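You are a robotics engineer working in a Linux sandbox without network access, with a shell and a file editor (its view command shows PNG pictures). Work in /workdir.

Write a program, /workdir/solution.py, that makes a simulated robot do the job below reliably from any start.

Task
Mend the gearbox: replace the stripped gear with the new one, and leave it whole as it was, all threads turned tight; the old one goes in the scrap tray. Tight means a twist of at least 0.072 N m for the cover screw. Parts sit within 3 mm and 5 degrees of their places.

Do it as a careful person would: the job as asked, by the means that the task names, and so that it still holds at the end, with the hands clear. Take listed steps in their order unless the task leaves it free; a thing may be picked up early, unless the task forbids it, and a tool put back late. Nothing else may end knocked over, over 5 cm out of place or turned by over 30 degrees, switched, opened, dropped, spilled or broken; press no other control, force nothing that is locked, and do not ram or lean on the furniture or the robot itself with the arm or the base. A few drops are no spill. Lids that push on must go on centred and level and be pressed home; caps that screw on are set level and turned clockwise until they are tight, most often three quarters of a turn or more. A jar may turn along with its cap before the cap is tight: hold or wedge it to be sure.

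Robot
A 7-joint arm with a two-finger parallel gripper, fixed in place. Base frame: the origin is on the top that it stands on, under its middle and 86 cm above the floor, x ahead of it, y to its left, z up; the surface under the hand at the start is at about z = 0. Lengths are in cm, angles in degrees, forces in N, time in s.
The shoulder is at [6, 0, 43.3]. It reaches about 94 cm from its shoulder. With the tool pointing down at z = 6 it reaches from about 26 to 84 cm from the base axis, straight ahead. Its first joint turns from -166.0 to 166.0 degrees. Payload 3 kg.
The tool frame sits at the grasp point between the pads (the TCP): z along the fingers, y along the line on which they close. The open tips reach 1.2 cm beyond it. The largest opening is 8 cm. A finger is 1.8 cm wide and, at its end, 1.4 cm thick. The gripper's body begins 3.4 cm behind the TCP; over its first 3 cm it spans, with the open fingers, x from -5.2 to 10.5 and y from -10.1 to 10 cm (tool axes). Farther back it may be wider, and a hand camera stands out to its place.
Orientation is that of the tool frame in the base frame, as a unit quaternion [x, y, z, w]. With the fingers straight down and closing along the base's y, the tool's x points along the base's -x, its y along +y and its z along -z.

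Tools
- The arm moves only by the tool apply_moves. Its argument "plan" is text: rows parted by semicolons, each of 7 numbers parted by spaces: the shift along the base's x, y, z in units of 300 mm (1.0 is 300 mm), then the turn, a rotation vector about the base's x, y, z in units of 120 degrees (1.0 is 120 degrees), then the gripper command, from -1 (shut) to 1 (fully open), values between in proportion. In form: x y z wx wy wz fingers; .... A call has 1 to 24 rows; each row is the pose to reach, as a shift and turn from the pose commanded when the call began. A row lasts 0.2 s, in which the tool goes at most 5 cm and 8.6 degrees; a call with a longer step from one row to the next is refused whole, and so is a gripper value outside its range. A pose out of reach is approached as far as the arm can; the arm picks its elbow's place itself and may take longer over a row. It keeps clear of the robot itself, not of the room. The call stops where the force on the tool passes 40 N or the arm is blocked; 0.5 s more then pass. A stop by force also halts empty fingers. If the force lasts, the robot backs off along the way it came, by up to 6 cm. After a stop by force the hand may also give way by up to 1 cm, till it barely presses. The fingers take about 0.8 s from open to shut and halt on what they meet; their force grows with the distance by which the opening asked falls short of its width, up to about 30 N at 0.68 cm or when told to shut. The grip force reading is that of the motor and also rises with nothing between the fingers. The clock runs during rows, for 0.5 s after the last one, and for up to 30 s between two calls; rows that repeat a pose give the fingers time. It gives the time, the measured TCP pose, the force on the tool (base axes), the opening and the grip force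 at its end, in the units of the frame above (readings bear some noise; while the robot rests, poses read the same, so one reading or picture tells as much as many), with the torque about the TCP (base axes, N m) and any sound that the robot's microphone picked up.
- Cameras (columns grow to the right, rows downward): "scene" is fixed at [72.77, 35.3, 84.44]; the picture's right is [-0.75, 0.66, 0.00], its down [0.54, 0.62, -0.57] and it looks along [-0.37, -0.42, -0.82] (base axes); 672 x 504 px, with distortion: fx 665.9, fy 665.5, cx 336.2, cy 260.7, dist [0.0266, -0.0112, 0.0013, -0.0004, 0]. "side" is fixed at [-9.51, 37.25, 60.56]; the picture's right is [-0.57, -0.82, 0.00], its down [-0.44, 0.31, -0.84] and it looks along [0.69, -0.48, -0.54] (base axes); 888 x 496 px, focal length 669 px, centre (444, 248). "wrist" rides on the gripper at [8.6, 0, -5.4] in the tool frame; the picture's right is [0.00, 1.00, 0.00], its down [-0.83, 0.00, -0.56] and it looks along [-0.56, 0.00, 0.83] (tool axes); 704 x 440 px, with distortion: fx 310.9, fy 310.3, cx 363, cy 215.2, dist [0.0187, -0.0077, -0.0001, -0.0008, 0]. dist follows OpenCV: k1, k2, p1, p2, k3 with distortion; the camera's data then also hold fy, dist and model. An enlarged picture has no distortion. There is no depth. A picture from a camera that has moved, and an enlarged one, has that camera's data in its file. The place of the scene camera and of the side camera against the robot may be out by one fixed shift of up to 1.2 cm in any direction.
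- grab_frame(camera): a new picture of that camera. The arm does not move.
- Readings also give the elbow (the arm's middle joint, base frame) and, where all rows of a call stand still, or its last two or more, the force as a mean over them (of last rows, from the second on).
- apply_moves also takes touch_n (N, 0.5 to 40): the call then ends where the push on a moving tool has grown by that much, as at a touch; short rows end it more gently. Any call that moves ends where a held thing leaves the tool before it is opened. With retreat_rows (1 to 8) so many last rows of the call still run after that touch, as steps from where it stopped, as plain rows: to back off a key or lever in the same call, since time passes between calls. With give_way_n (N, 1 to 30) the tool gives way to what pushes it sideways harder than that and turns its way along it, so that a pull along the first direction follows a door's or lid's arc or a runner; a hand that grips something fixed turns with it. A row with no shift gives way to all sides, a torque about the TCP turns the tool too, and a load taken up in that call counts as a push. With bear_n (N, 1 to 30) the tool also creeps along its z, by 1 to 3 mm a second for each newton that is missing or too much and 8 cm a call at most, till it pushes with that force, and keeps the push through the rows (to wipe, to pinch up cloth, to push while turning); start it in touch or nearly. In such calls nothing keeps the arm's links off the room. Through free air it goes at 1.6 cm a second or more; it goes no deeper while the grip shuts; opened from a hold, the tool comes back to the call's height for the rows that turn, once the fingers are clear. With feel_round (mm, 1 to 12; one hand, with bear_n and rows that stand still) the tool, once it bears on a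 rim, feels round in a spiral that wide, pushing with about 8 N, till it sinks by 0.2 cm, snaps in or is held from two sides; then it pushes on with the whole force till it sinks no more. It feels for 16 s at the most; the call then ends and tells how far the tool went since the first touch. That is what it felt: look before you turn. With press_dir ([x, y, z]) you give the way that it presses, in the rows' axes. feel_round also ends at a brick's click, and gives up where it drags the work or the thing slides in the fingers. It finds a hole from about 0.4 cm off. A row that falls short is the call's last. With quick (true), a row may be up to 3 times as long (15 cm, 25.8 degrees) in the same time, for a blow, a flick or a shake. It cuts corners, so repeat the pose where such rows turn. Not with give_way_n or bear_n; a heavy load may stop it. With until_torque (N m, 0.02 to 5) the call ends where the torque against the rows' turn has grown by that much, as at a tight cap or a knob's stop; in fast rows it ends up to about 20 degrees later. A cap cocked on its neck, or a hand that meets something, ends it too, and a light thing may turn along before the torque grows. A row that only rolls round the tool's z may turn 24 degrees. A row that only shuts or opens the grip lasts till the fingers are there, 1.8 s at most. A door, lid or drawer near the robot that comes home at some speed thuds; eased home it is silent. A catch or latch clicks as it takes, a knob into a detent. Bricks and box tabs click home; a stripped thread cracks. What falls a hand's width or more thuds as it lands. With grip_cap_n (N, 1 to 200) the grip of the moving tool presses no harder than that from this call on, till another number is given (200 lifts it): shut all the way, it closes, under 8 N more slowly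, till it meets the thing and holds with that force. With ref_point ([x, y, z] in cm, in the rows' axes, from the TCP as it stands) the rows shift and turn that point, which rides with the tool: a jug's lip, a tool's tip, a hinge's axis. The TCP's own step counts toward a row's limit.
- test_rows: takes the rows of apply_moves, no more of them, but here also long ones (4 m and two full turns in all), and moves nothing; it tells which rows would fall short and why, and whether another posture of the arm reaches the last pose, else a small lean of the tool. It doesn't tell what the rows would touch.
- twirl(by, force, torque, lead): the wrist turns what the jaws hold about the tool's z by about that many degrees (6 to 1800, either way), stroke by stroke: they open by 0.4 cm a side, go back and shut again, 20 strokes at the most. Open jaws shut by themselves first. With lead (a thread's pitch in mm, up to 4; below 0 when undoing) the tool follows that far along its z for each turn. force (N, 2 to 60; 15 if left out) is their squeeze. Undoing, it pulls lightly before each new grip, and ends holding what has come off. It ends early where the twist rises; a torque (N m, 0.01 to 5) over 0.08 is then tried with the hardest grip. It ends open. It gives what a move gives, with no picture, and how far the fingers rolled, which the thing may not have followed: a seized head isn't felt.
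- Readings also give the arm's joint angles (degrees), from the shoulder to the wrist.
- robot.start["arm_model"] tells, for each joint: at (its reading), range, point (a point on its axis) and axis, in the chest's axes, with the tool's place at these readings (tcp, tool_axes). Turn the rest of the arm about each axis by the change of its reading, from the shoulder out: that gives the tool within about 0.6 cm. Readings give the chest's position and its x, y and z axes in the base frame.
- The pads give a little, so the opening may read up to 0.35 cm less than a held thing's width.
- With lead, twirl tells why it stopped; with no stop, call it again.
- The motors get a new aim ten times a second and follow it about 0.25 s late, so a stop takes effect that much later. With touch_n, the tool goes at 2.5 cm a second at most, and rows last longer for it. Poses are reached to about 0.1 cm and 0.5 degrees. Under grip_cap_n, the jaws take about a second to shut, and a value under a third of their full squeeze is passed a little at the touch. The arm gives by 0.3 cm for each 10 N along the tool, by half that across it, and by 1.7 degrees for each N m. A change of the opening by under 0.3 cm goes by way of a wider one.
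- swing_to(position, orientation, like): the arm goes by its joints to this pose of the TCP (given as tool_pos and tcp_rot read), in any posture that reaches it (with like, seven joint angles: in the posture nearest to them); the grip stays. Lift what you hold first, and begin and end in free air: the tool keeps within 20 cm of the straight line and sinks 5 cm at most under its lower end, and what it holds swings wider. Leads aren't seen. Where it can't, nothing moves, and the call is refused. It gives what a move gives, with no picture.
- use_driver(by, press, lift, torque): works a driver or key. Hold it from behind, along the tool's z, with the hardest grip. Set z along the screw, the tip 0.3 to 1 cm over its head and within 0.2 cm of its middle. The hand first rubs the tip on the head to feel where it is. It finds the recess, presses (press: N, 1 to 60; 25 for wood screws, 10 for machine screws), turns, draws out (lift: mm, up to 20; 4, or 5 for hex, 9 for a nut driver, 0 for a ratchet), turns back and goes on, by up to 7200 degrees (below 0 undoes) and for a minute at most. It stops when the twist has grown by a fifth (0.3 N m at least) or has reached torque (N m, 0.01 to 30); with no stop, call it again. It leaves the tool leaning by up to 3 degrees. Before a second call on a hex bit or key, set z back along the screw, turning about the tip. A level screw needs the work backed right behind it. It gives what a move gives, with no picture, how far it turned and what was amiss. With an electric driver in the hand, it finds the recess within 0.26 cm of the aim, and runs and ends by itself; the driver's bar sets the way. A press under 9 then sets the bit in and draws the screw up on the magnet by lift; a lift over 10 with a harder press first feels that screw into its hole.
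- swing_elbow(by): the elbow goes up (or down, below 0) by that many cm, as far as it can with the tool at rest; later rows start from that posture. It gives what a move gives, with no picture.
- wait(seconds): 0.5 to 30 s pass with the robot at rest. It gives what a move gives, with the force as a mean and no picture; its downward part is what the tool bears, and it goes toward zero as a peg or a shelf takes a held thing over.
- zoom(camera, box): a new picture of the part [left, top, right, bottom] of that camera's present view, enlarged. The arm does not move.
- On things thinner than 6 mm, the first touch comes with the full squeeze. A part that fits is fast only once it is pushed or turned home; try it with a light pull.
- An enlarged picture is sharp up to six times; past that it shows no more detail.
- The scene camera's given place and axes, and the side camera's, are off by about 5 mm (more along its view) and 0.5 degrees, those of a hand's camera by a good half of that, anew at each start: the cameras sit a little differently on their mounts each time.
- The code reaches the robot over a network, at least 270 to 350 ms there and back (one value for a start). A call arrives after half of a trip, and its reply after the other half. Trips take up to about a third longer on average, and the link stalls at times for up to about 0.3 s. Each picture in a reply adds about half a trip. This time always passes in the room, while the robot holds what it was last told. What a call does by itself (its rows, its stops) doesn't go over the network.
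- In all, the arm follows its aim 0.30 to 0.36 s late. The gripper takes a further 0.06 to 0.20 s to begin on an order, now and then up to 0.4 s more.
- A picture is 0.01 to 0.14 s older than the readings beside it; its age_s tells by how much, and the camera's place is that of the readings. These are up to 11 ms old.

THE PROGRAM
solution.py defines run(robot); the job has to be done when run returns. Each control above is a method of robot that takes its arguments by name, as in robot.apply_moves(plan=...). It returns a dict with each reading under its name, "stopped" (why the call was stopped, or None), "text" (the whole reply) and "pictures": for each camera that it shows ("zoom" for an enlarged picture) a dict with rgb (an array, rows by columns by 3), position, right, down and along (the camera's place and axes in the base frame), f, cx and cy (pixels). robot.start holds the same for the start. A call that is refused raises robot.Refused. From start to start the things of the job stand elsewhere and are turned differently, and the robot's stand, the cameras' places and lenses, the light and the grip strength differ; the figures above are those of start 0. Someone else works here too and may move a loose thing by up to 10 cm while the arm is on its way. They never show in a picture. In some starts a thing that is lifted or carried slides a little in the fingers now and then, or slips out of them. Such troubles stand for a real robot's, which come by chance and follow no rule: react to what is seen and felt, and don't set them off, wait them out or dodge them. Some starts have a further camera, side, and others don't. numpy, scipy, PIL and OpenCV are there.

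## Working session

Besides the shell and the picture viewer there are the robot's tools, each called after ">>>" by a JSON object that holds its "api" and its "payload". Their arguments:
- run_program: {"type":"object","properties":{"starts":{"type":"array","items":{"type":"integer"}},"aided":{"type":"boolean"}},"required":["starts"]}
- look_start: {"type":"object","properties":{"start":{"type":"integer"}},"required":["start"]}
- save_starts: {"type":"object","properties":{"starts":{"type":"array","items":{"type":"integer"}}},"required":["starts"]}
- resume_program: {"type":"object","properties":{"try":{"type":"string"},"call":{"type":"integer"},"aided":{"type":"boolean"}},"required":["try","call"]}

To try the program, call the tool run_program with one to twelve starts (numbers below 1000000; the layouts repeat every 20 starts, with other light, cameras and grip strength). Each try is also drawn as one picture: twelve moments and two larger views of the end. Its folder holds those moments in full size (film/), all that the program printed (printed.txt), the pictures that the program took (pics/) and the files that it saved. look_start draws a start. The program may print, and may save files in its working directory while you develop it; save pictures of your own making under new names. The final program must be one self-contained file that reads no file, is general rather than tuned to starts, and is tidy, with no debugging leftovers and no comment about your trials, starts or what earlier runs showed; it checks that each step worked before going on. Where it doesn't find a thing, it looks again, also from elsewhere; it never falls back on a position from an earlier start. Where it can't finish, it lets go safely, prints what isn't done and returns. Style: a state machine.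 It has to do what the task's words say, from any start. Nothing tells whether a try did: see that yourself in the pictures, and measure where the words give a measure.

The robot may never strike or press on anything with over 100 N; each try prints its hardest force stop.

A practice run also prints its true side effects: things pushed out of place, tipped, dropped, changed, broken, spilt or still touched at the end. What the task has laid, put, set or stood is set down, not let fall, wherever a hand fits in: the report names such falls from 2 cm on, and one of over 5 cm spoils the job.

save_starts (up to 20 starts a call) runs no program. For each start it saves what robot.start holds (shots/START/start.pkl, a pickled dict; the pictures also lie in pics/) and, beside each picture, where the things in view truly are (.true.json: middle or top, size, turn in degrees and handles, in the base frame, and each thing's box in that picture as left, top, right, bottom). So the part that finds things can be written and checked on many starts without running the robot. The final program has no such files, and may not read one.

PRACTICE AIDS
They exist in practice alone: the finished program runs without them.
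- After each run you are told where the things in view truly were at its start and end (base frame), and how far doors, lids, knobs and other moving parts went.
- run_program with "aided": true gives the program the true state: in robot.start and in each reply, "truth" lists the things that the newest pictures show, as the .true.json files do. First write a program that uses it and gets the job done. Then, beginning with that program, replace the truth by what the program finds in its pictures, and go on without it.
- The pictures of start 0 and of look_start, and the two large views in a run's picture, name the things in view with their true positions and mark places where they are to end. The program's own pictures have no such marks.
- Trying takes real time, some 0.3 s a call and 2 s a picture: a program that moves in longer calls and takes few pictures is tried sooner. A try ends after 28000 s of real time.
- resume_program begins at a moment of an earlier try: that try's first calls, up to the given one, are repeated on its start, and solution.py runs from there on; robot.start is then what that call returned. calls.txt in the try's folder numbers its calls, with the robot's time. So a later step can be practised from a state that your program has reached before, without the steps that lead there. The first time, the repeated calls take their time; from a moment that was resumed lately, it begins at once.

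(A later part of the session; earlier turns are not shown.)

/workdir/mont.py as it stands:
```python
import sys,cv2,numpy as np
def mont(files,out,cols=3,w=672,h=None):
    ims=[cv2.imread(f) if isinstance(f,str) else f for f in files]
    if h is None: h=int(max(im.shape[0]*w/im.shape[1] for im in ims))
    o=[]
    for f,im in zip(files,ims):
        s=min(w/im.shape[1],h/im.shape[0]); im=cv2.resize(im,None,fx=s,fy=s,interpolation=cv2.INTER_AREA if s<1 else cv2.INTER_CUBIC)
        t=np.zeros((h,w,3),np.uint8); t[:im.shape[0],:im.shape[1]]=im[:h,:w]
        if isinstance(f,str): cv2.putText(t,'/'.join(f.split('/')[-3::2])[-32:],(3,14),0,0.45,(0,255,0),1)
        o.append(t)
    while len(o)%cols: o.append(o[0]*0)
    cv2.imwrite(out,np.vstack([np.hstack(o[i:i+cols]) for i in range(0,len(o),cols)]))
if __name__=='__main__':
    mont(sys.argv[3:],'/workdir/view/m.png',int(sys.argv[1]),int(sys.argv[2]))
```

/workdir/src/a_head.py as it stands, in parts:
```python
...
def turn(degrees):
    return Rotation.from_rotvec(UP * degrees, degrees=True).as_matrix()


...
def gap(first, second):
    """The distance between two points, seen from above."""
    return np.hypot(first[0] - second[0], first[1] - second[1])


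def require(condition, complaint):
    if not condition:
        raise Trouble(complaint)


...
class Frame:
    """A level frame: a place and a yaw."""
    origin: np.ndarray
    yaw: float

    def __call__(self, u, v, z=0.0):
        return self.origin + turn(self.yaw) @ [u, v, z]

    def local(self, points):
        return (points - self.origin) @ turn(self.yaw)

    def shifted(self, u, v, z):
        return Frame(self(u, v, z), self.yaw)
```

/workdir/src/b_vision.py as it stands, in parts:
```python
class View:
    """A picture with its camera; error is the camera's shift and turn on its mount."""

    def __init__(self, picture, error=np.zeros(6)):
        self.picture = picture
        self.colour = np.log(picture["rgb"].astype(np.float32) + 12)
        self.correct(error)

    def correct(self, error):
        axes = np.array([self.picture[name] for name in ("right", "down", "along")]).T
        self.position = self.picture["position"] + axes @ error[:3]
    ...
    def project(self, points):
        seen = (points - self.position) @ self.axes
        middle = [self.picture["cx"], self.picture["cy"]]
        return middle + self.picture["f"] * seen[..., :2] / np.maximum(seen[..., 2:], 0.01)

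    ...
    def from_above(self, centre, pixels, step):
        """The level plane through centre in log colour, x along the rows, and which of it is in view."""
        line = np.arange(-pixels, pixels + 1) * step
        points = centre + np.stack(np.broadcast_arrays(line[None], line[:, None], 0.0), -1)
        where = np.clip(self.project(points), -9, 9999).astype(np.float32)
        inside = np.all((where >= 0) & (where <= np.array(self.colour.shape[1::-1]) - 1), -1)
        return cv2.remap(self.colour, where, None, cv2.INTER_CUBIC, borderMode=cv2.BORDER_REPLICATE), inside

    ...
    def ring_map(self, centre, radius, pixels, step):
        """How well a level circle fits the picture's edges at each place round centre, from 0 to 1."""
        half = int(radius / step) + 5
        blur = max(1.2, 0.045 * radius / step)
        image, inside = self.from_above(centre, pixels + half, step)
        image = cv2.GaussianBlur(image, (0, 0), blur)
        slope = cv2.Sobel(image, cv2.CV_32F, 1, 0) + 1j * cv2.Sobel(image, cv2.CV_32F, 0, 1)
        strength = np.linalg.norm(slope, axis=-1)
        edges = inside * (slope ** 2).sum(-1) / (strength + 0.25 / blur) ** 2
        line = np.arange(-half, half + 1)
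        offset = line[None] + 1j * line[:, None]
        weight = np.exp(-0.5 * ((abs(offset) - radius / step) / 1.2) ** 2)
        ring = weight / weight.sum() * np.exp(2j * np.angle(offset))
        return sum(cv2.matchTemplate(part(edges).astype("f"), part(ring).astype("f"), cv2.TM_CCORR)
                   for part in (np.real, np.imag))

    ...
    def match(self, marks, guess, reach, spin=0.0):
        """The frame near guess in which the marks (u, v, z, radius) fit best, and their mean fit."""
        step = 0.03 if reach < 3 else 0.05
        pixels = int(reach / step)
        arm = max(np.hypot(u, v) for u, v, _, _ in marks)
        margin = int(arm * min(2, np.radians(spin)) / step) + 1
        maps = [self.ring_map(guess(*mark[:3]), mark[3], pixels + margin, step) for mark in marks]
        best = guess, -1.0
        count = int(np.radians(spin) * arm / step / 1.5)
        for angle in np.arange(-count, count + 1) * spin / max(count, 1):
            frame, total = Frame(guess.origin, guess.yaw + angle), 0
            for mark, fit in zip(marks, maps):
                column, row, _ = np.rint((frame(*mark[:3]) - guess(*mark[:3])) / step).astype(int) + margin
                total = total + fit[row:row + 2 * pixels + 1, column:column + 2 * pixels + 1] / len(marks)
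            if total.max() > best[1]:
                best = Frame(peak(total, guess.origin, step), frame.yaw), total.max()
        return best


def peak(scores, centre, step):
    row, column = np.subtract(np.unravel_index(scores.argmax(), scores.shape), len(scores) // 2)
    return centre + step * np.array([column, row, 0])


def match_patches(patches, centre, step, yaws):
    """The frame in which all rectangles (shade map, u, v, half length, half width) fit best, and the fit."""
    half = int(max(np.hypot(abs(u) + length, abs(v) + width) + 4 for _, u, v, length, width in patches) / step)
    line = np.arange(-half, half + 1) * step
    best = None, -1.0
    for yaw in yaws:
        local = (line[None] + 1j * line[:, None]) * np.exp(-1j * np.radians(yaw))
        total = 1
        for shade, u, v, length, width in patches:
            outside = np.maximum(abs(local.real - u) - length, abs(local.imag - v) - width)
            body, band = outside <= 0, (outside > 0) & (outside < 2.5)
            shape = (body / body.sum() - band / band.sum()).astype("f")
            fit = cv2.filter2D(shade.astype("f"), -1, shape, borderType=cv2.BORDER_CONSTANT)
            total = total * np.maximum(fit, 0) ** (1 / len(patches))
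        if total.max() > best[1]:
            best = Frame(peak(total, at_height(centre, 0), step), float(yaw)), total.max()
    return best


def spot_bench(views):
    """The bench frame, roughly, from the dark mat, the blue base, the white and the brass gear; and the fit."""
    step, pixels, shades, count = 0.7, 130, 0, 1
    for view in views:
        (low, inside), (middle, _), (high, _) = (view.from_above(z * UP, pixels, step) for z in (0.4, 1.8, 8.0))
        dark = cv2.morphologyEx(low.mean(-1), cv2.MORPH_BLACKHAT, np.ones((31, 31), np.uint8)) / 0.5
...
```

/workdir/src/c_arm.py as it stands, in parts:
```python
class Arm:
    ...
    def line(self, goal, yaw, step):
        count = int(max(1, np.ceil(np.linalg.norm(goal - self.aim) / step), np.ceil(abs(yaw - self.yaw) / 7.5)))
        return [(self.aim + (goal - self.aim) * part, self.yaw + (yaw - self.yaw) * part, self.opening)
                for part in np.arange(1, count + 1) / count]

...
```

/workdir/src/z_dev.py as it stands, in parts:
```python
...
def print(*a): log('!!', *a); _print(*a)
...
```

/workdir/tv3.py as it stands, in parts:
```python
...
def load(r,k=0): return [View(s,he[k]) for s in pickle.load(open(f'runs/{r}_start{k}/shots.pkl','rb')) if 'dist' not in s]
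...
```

```bash
cd /workdir; ls runs/026_start22/pics | head -40; ls runs/026_start22/film; python3 mont.py 3 620 runs/026_start22/pics/*zoom*.png; grep -E "^find|^tray" runs/026_start*/log.txt | cut -c1-150 | grep -v tray
```

```text
000_scene.json
000_scene.png
000_side.json
000_side.png
000_wrist.json
000_wrist.png
007_zoom.json
007_zoom.png
010_zoom.json
010_zoom.png
012_zoom.json
012_zoom.png
257_zoom.json
257_zoom.png
270_zoom.json
270_zoom.png
271_zoom.json
271_zoom.png
274_zoom.json
274_zoom.png
296_zoom.json
296_zoom.png
318_zoom.json
318_zoom.png
00_0s.png
01_29s.png
02_63s.png
03_90s.png
04_117s.png
05_147s.png
06_197s.png
07_250s.png
08_311s.png
09_385s.png
10_506s.png
11_629s.png
runs/026_start0/log.txt:find stripped gear 0.81 [ 0.18 -0.    0.  ] 0.00
runs/026_start0/log.txt:find new gear 0.83 [-0.03  0.    0.  ] 0.00
runs/026_start0/log.txt:find brass gear 0.70 [-0.06  0.    0.  ] 0.00
runs/026_start0/log.txt:find cover 0.52 [0.   0.03 0.  ] 0.75
runs/026_start14/log.txt:find stripped gear 0.84 [ 0.01 -0.03  0.  ] 0.00
runs/026_start14/log.txt:find new gear 0.83 [-0.03 -0.    0.  ] 0.00
runs/026_start14/log.txt:find brass gear 0.70 [0. 0. 0.] 0.00
runs/026_start14/log.txt:find cover 0.60 [0.12 0.03 0.  ] 0.00
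runs/026_start22/log.txt:find stripped gear 0.83 [-0.03  0.03  0.  ] 0.00
runs/026_start22/log.txt:find new gear 0.82 [-0.03  0.    0.  ] 0.00
runs/026_start22/log.txt:find brass gear 0.73 [-0.06 -0.03  0.  ] 0.00
runs/026_start22/log.txt:find cover 0.61 [-0.03 -0.03  0.  ] 0.00
runs/026_start23/log.txt:find stripped gear 0.78 [-0.11 -0.06  0.  ] 0.00
runs/026_start23/log.txt:find new gear 0.84 [-0.03 -0.    0.  ] 0.00
runs/026_start23/log.txt:find brass gear 0.70 [-0.06 -0.06  0.  ] 0.00
runs/026_start23/log.txt:find cover 0.58 [0.06 0.   0.  ] -0.25
runs/026_start30/log.txt:find stripped gear 0.77 [-0.06 -0.    0.  ] 0.00
runs/026_start30/log.txt:find new gear 0.84 [-0.03 -0.    0.  ] 0.00
runs/026_start30/log.txt:find new gear 0.84 [-0.    0.03  0.  ] 0.00
runs/026_start30/log.txt:find new gear 0.84 [-0.03  0.03  0.  ] 0.00
runs/026_start30/log.txt:find new gear 0.83 [0. 0. 0.] 0.00
runs/026_start33/log.txt:find stripped gear 0.80 [-0.03 -0.02  0.  ] 0.00
runs/026_start33/log.txt:find new gear 0.82 [0. 0. 0.] 0.00
runs/026_start33/log.txt:find brass gear 0.67 [-0.12 -0.    0.  ] 0.00
runs/026_start33/log.txt:find cover 0.58 [-0.06  0.06  0.  ] -0.50
runs/026_start35/log.txt:find stripped gear 0.83 [-0.06  0.12  0.  ] 0.00
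runs/026_start35/log.txt:find new gear 0.82 [-0.06  0.03  0.  ] 0.00
runs/026_start35/log.txt:find new gear 0.82 [-0.06  0.03  0.  ] 0.00
runs/026_start35/log.txt:find new gear 0.82 [-0.03  0.03  0.  ] 0.00
runs/026_start35/log.txt:find new gear 0.83 [-0.06  0.03  0.  ] 0.00
```

View /workdir/view/m.png

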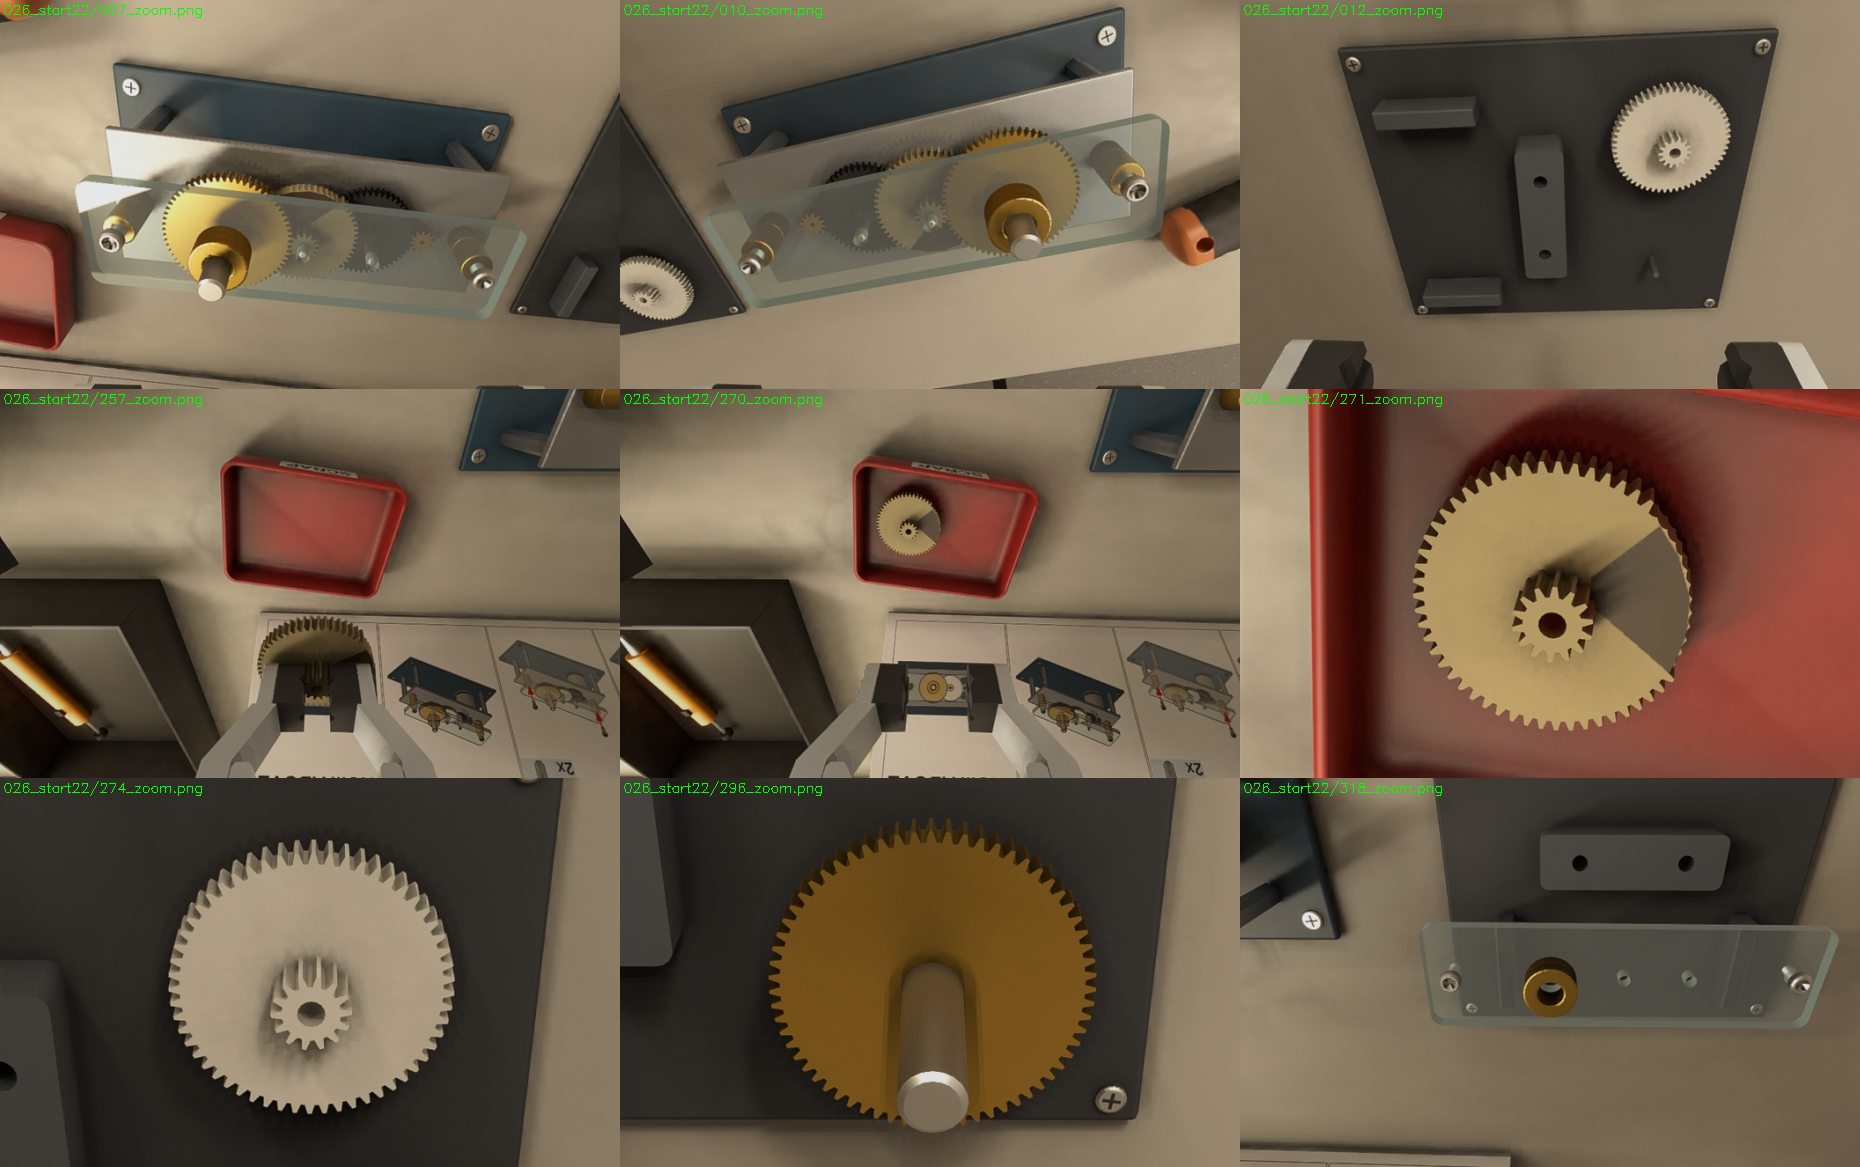

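```bash
cd /workdir
cat > ld.py <<'E'
import json, pickle, numpy as np, cv2, glob, os
from PIL import Image
exec(open('/workdir/src/a_head.py').read()); exec(open('/workdir/src/b_vision.py').read())
np.set_printoptions(precision=2, suppress=True, linewidth=200)
def pic(path):
    d = json.load(open(path.replace('.png', '.json'))); d = {k: (np.array(v) if isinstance(v, list) else v) for k, v in d.items()}
    d['rgb'] = np.array(Image.open(path).convert('RGB')); return d
def state(run):
    n = max(int(os.path.basename(f)[6:-4]) for f in glob.glob(f'/workdir/runs/{run}/state_*.pkl'))
    d = pickle.load(open(f'/workdir/runs/{run}/state_{n}.pkl', 'rb')); return Frame(*d['bench']), d['error']
E
python3 - <<'E'
from ld import *
out=[]
for run in ('026_start22','026_start14','026_start33'):
    b,e=state(run); f=sorted(glob.glob(f'runs/{run}/pics/*zoom.png'))[-1]
    v=View(pic(f),e); c=b(22.62,-5.4,2.4)
    im,_=v.from_above(c,500,0.02); im=np.clip((np.exp(im)-12)*1.3,0,255).astype('u1')[330:670]
    for k in range(-9,10): cv2.line(im,(500+50*k,0),(500+50*k,12),(255,0,0))
    for k in range(-3,4): cv2.line(im,(0,170+50*k),(25,170+50*k),(255,0,0))
    out.append(im)
Image.fromarray(np.vstack(out)).resize((1500,1530)).save('view/m.png')
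E
```

```text
(no output)
```

View /workdir/view/m.png

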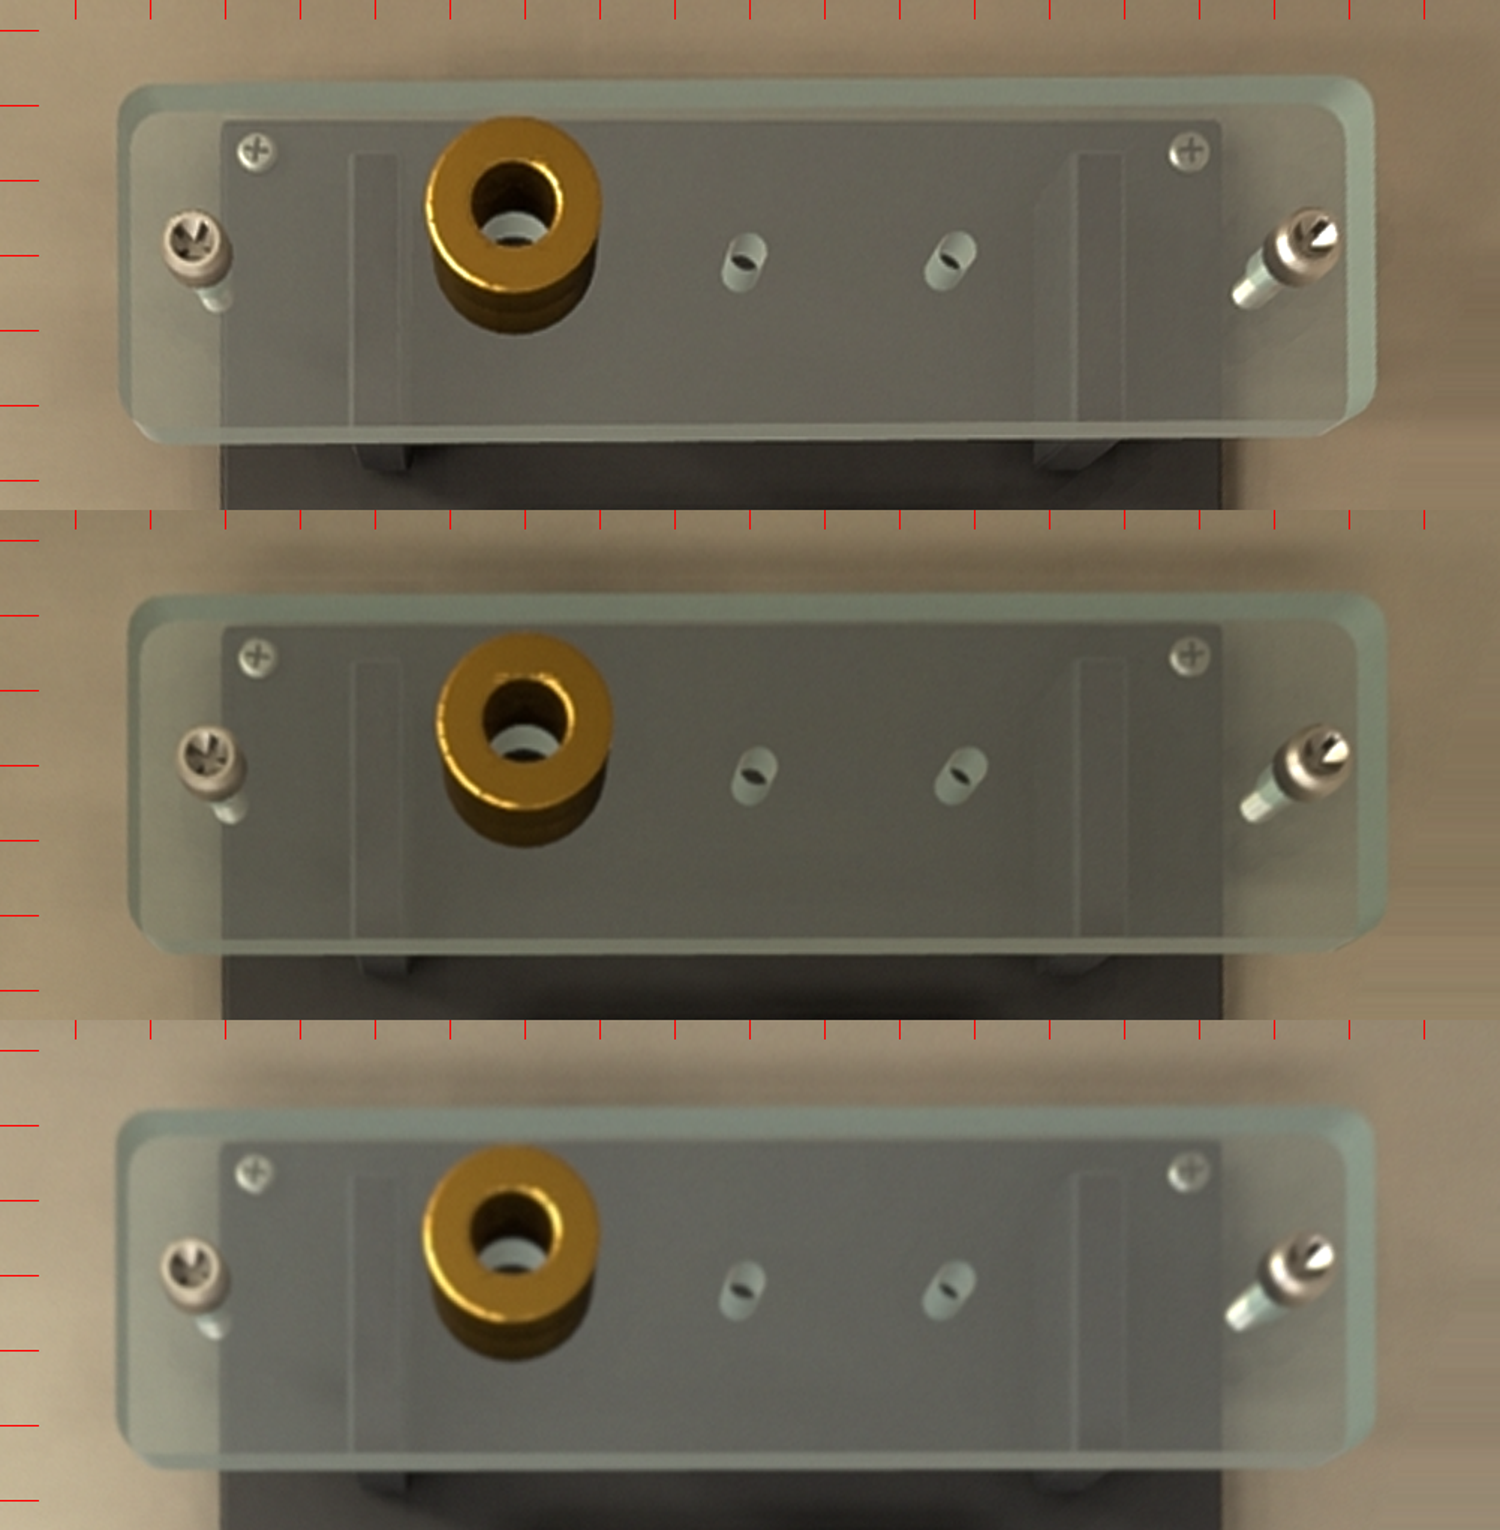

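```bash
cd /workdir; python3 - <<'E'
p='src/a_head.py'; s=open(p).read()
s=s.replace('''    """A level frame: a place and a yaw."""
    origin: np.ndarray
    yaw: float

    def __call__(self, u, v, z=0.0):
        return self.origin + turn(self.yaw) @ [u, v, z]

    def local(self, points):
        return (points - self.origin) @ turn(self.yaw)
''','''    """A place, a yaw and a lean towards that yaw."""
    origin: np.ndarray
    yaw: float
    lean: float = 0.0

    @property
    def axes(self):
        return Rotation.from_euler("yz", [self.lean, self.yaw], degrees=True).as_matrix()

    def __call__(self, u, v, z=0.0):
        return self.origin + self.axes @ [u, v, z]

    def local(self, points):
        return (points - self.origin) @ self.axes
''')
s=s.replace('''def require(''','''def steps(reach, step):
    count = int(np.ceil(reach / step))
    return np.arange(-count, count + 1) * reach / max(count, 1)


def circle(radius, z):
    return np.array([turn(angle) @ [radius, 0, z] for angle in range(0, 361, 15)])


def require(''')
open(p,'w').write(s)
p='src/b_vision.py'; s=open(p).read()
s=s.replace('''        image = cv2.GaussianBlur(image, (0, 0), blur)
        slope = cv2.Sobel(image, cv2.CV_32F, 1, 0) + 1j * cv2.Sobel(image, cv2.CV_32F, 0, 1)
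        strength = np.linalg.norm(slope, axis=-1)
        edges = inside * (slope ** 2).sum(-1) / (strength + 0.25 / blur) ** 2
''','''        edges = inside * edge_field(image, blur)
''')
s=s.replace('''

class View:''','''

def edge_field(image, blur):
    """The edges as complex numbers: the size, up to 1, is their strength, the angle twice that of their normal."""
    image = cv2.GaussianBlur(image, (0, 0), blur)
    slope = cv2.Sobel(image, cv2.CV_32F, 1, 0) + 1j * cv2.Sobel(image, cv2.CV_32F, 0, 1)
    return (slope ** 2).sum(-1) / (np.linalg.norm(slope, axis=-1) + 0.25 / blur) ** 2


class View:''',1)
s=s.replace('''        count = int(np.radians(spin) * arm / step / 1.5)
        for angle in np.arange(-count, count + 1) * spin / max(count, 1):
''','''        for angle in steps(spin, np.degrees(1.5 * step / arm)):
''')
s=s.replace('''        return best


def peak(''','''        return best

    def line_fit(self, edges, line, origins):
        """How well the line runs along the edges, from each of the origins."""
        pixels = self.project(origins[:, None] + line) @ [1, 1j]
        along = np.diff(pixels)
        middles = pixels[:, 1:] - along / 2
        where = np.stack([middles.real, middles.imag], -1).astype("f")
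        seen = cv2.remap(edges, where, None, cv2.INTER_LINEAR) @ [1, 1j]
        return -(seen * along.conj() ** 2 / (abs(along) ** 2 + 1e-6)).real.mean(1)

    def locate(self, outline, guess, reach, spin=0.0, taken=()):
        """The frame in which the outline fits best, and the fit: within reach (x, y, z) and spin of guess."""
        scale = self.picture["f"] / ((guess.origin - self.position) @ self.axes[:, 2])
        arm = max(np.linalg.norm((line @ guess.axes.T)[:, :2], axis=1).max() for line in outline)
        for step, blur in ((0.2, 0.15), (0.08, 0.09), (0.02, 0.07)):
            edges = edge_field(self.colour, blur * scale)
            edges = cv2.GaussianBlur(np.dstack([edges.real, edges.imag]).astype("f"), (0, 0), 0.6 * blur * scale)
            origins = guess.origin + np.stack(np.meshgrid(*(steps(half, step) for half in reach)), -1).reshape(-1, 3)
            for point in taken:
                origins = origins[gap(origins.T, point) > 3]
            best = guess, -1.0
            for angle in steps(spin, np.degrees(2 * step / arm)):
                frame = Frame(guess.origin, guess.yaw + angle, guess.lean)
                fits = np.mean([self.line_fit(edges, line @ frame.axes.T, origins) for line in outline], 0)
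                if fits.max() > best[1]:
                    best = Frame(origins[fits.argmax()], frame.yaw, frame.lean), fits.max()
            guess, reach, spin, taken = best[0], np.minimum(reach, step), min(spin, np.degrees(2 * step / arm)), ()
        return best


def peak(''')
open(p,'w').write(s)
E
cat > tv6.py <<'E'
from ld import *
import time, sys
GEAR=(circle(2.2,1.39),circle(0.2,2.22)); BRASS=(circle(2.5,2.1),circle(.5,5.6))
COVER=(circle(1.13,1.8),circle(.55,1.8),*(np.linspace((-4.7,v,z),(10.9,v,z),16) for v in (-2.3,2.3) for z in (0,.6)))
for run in ('026_start22','026_start14','026_start33','026_start23','026_start0'):
    b,e=state(run); fs=sorted(glob.glob(f'runs/{run}/pics/*zoom.png'))[-3:]
    for f,o,seat,spin in zip(fs,(GEAR,BRASS,COVER),((19,4.5,.4),(26.2,4.5,.4),(19.5,-5.4,1.8)),(0,0,20)):
        v=View(pic(f),e); g=b.shifted(*seat); t=time.time()
        s,fit=v.locate(o,Frame(g(.37,-.23),g.yaw+spin*.31),(1,1,0),spin); t=time.time()-t
        s3,fit3=v.locate(o,Frame(g(0,0,.37),g.yaw),(.1,.1,1),spin)
        print(run,seat,g.local(s.origin),round(s.yaw-g.yaw,2),round(fit,2),'t',round(t,2),'| z search',g.local(s3.origin),round(fit3,2))
E
python3 tv6.py
```

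```text
Traceback (most recent call last):
  File "/workdir/tv6.py", line 9, in <module>
    s,fit=v.locate(o,Frame(g(.37,-.23),g.yaw+spin*.31),(1,1,0),spin); t=time.time()-t
          ~~~~~~~~^^^^^^^^^^^^^^^^^^^^^^^^^^^^^^^^^^^^^^^^^^^^^^^^^^
  File "<string>", line 89, in locate
NameError: name 'edge_field' is not defined
```

```bash
cd /workdir; python3 - <<'E'
p='src/b_vision.py'; s=open(p).read()
print(repr(s[:40]))
s='''

def edge_field(image, blur):
    """The edges as complex numbers: the size, up to 1, is their strength, the angle twice that of their normal."""
    image = cv2.GaussianBlur(image, (0, 0), blur)
    slope = cv2.Sobel(image, cv2.CV_32F, 1, 0) + 1j * cv2.Sobel(image, cv2.CV_32F, 0, 1)
    return (slope ** 2).sum(-1) / (np.linalg.norm(slope, axis=-1) + 0.25 / blur) ** 2


'''.lstrip('\n')+s
open(p,'w').write(s)
E
tail -c 60 src/a_head.py | cat -A | tail -4; python3 tv6.py
```

```text
'class View:\n    """A picture with its ca'
, u, v, z):$
        return Frame(self(u, v, z), self.yaw)$
$
$
026_start22 (19, 4.5, 0.4) [-0.05  0.02  0.  ] 0.0 0.68 t 0.18 | z search [-0.26  0.02  0.38] 0.72
026_start22 (26.2, 4.5, 0.4) [-0.06 -0.01  0.  ] 0.0 0.59 t 0.13 | z search [ 0.01 -0.02 -0.11] 0.62
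026_start22 (19.5, -5.4, 1.8) [-0.05 -0.01  0.  ] -0.49 0.61 t 0.13 | z search [-0.05 -0.06 -0.11] 0.62
026_start14 (19, 4.5, 0.4) [-0.03  0.02  0.  ] 0.0 0.68 t 0.1 | z search [-0.19 -0.    0.32] 0.7
026_start14 (26.2, 4.5, 0.4) [ 0.01 -0.    0.  ] 0.0 0.55 t 0.09 | z search [ 0.11  0.   -0.18] 0.59
026_start14 (19.5, -5.4, 1.8) [0.08 0.02 0.  ] -0.07 0.63 t 0.11 | z search [ 0.08 -0.02 -0.09] 0.64
026_start33 (19, 4.5, 0.4) [-0.01  0.02  0.  ] 0.0 0.68 t 0.09 | z search [-0.26 -0.    0.45] 0.71
026_start33 (26.2, 4.5, 0.4) [-0.1 -0.   0. ] 0.0 0.52 t 0.09 | z search [ 0.08  0.   -0.31] 0.57
026_start33 (19.5, -5.4, 1.8) [-0.1   0.08  0.  ] -0.07 0.61 t 0.11 | z search [-0.1   0.03 -0.09] 0.62
026_start23 (19, 4.5, 0.4) [-0.03 -0.01  0.  ] 0.0 0.68 t 0.1 | z search [-0.26 -0.02  0.45] 0.71
026_start23 (26.2, 4.5, 0.4) [-0.08 -0.05  0.  ] 0.0 0.55 t 0.09 | z search [ 0.15 -0.05 -0.39] 0.62
026_start23 (19.5, -5.4, 1.8) [ 0.02 -0.    0.  ] -0.07 0.6 t 0.11 | z search [ 0.02 -0.04 -0.11] 0.61
026_start0 (19, 4.5, 0.4) [-0.03 -0.01  0.  ] 0.0 0.68 t 0.09 | z search [-0.24  0.    0.38] 0.71
026_start0 (26.2, 4.5, 0.4) [-0.06 -0.01  0.  ] 0.0 0.56 t 0.09 | z search [ 0.06 -0.02 -0.18] 0.6
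026_start0 (19.5, -5.4, 1.8) [-0.01  0.04  0.  ] -0.28 0.61 t 0.11 | z search [-0.   -0.02 -0.11] 0.61
```

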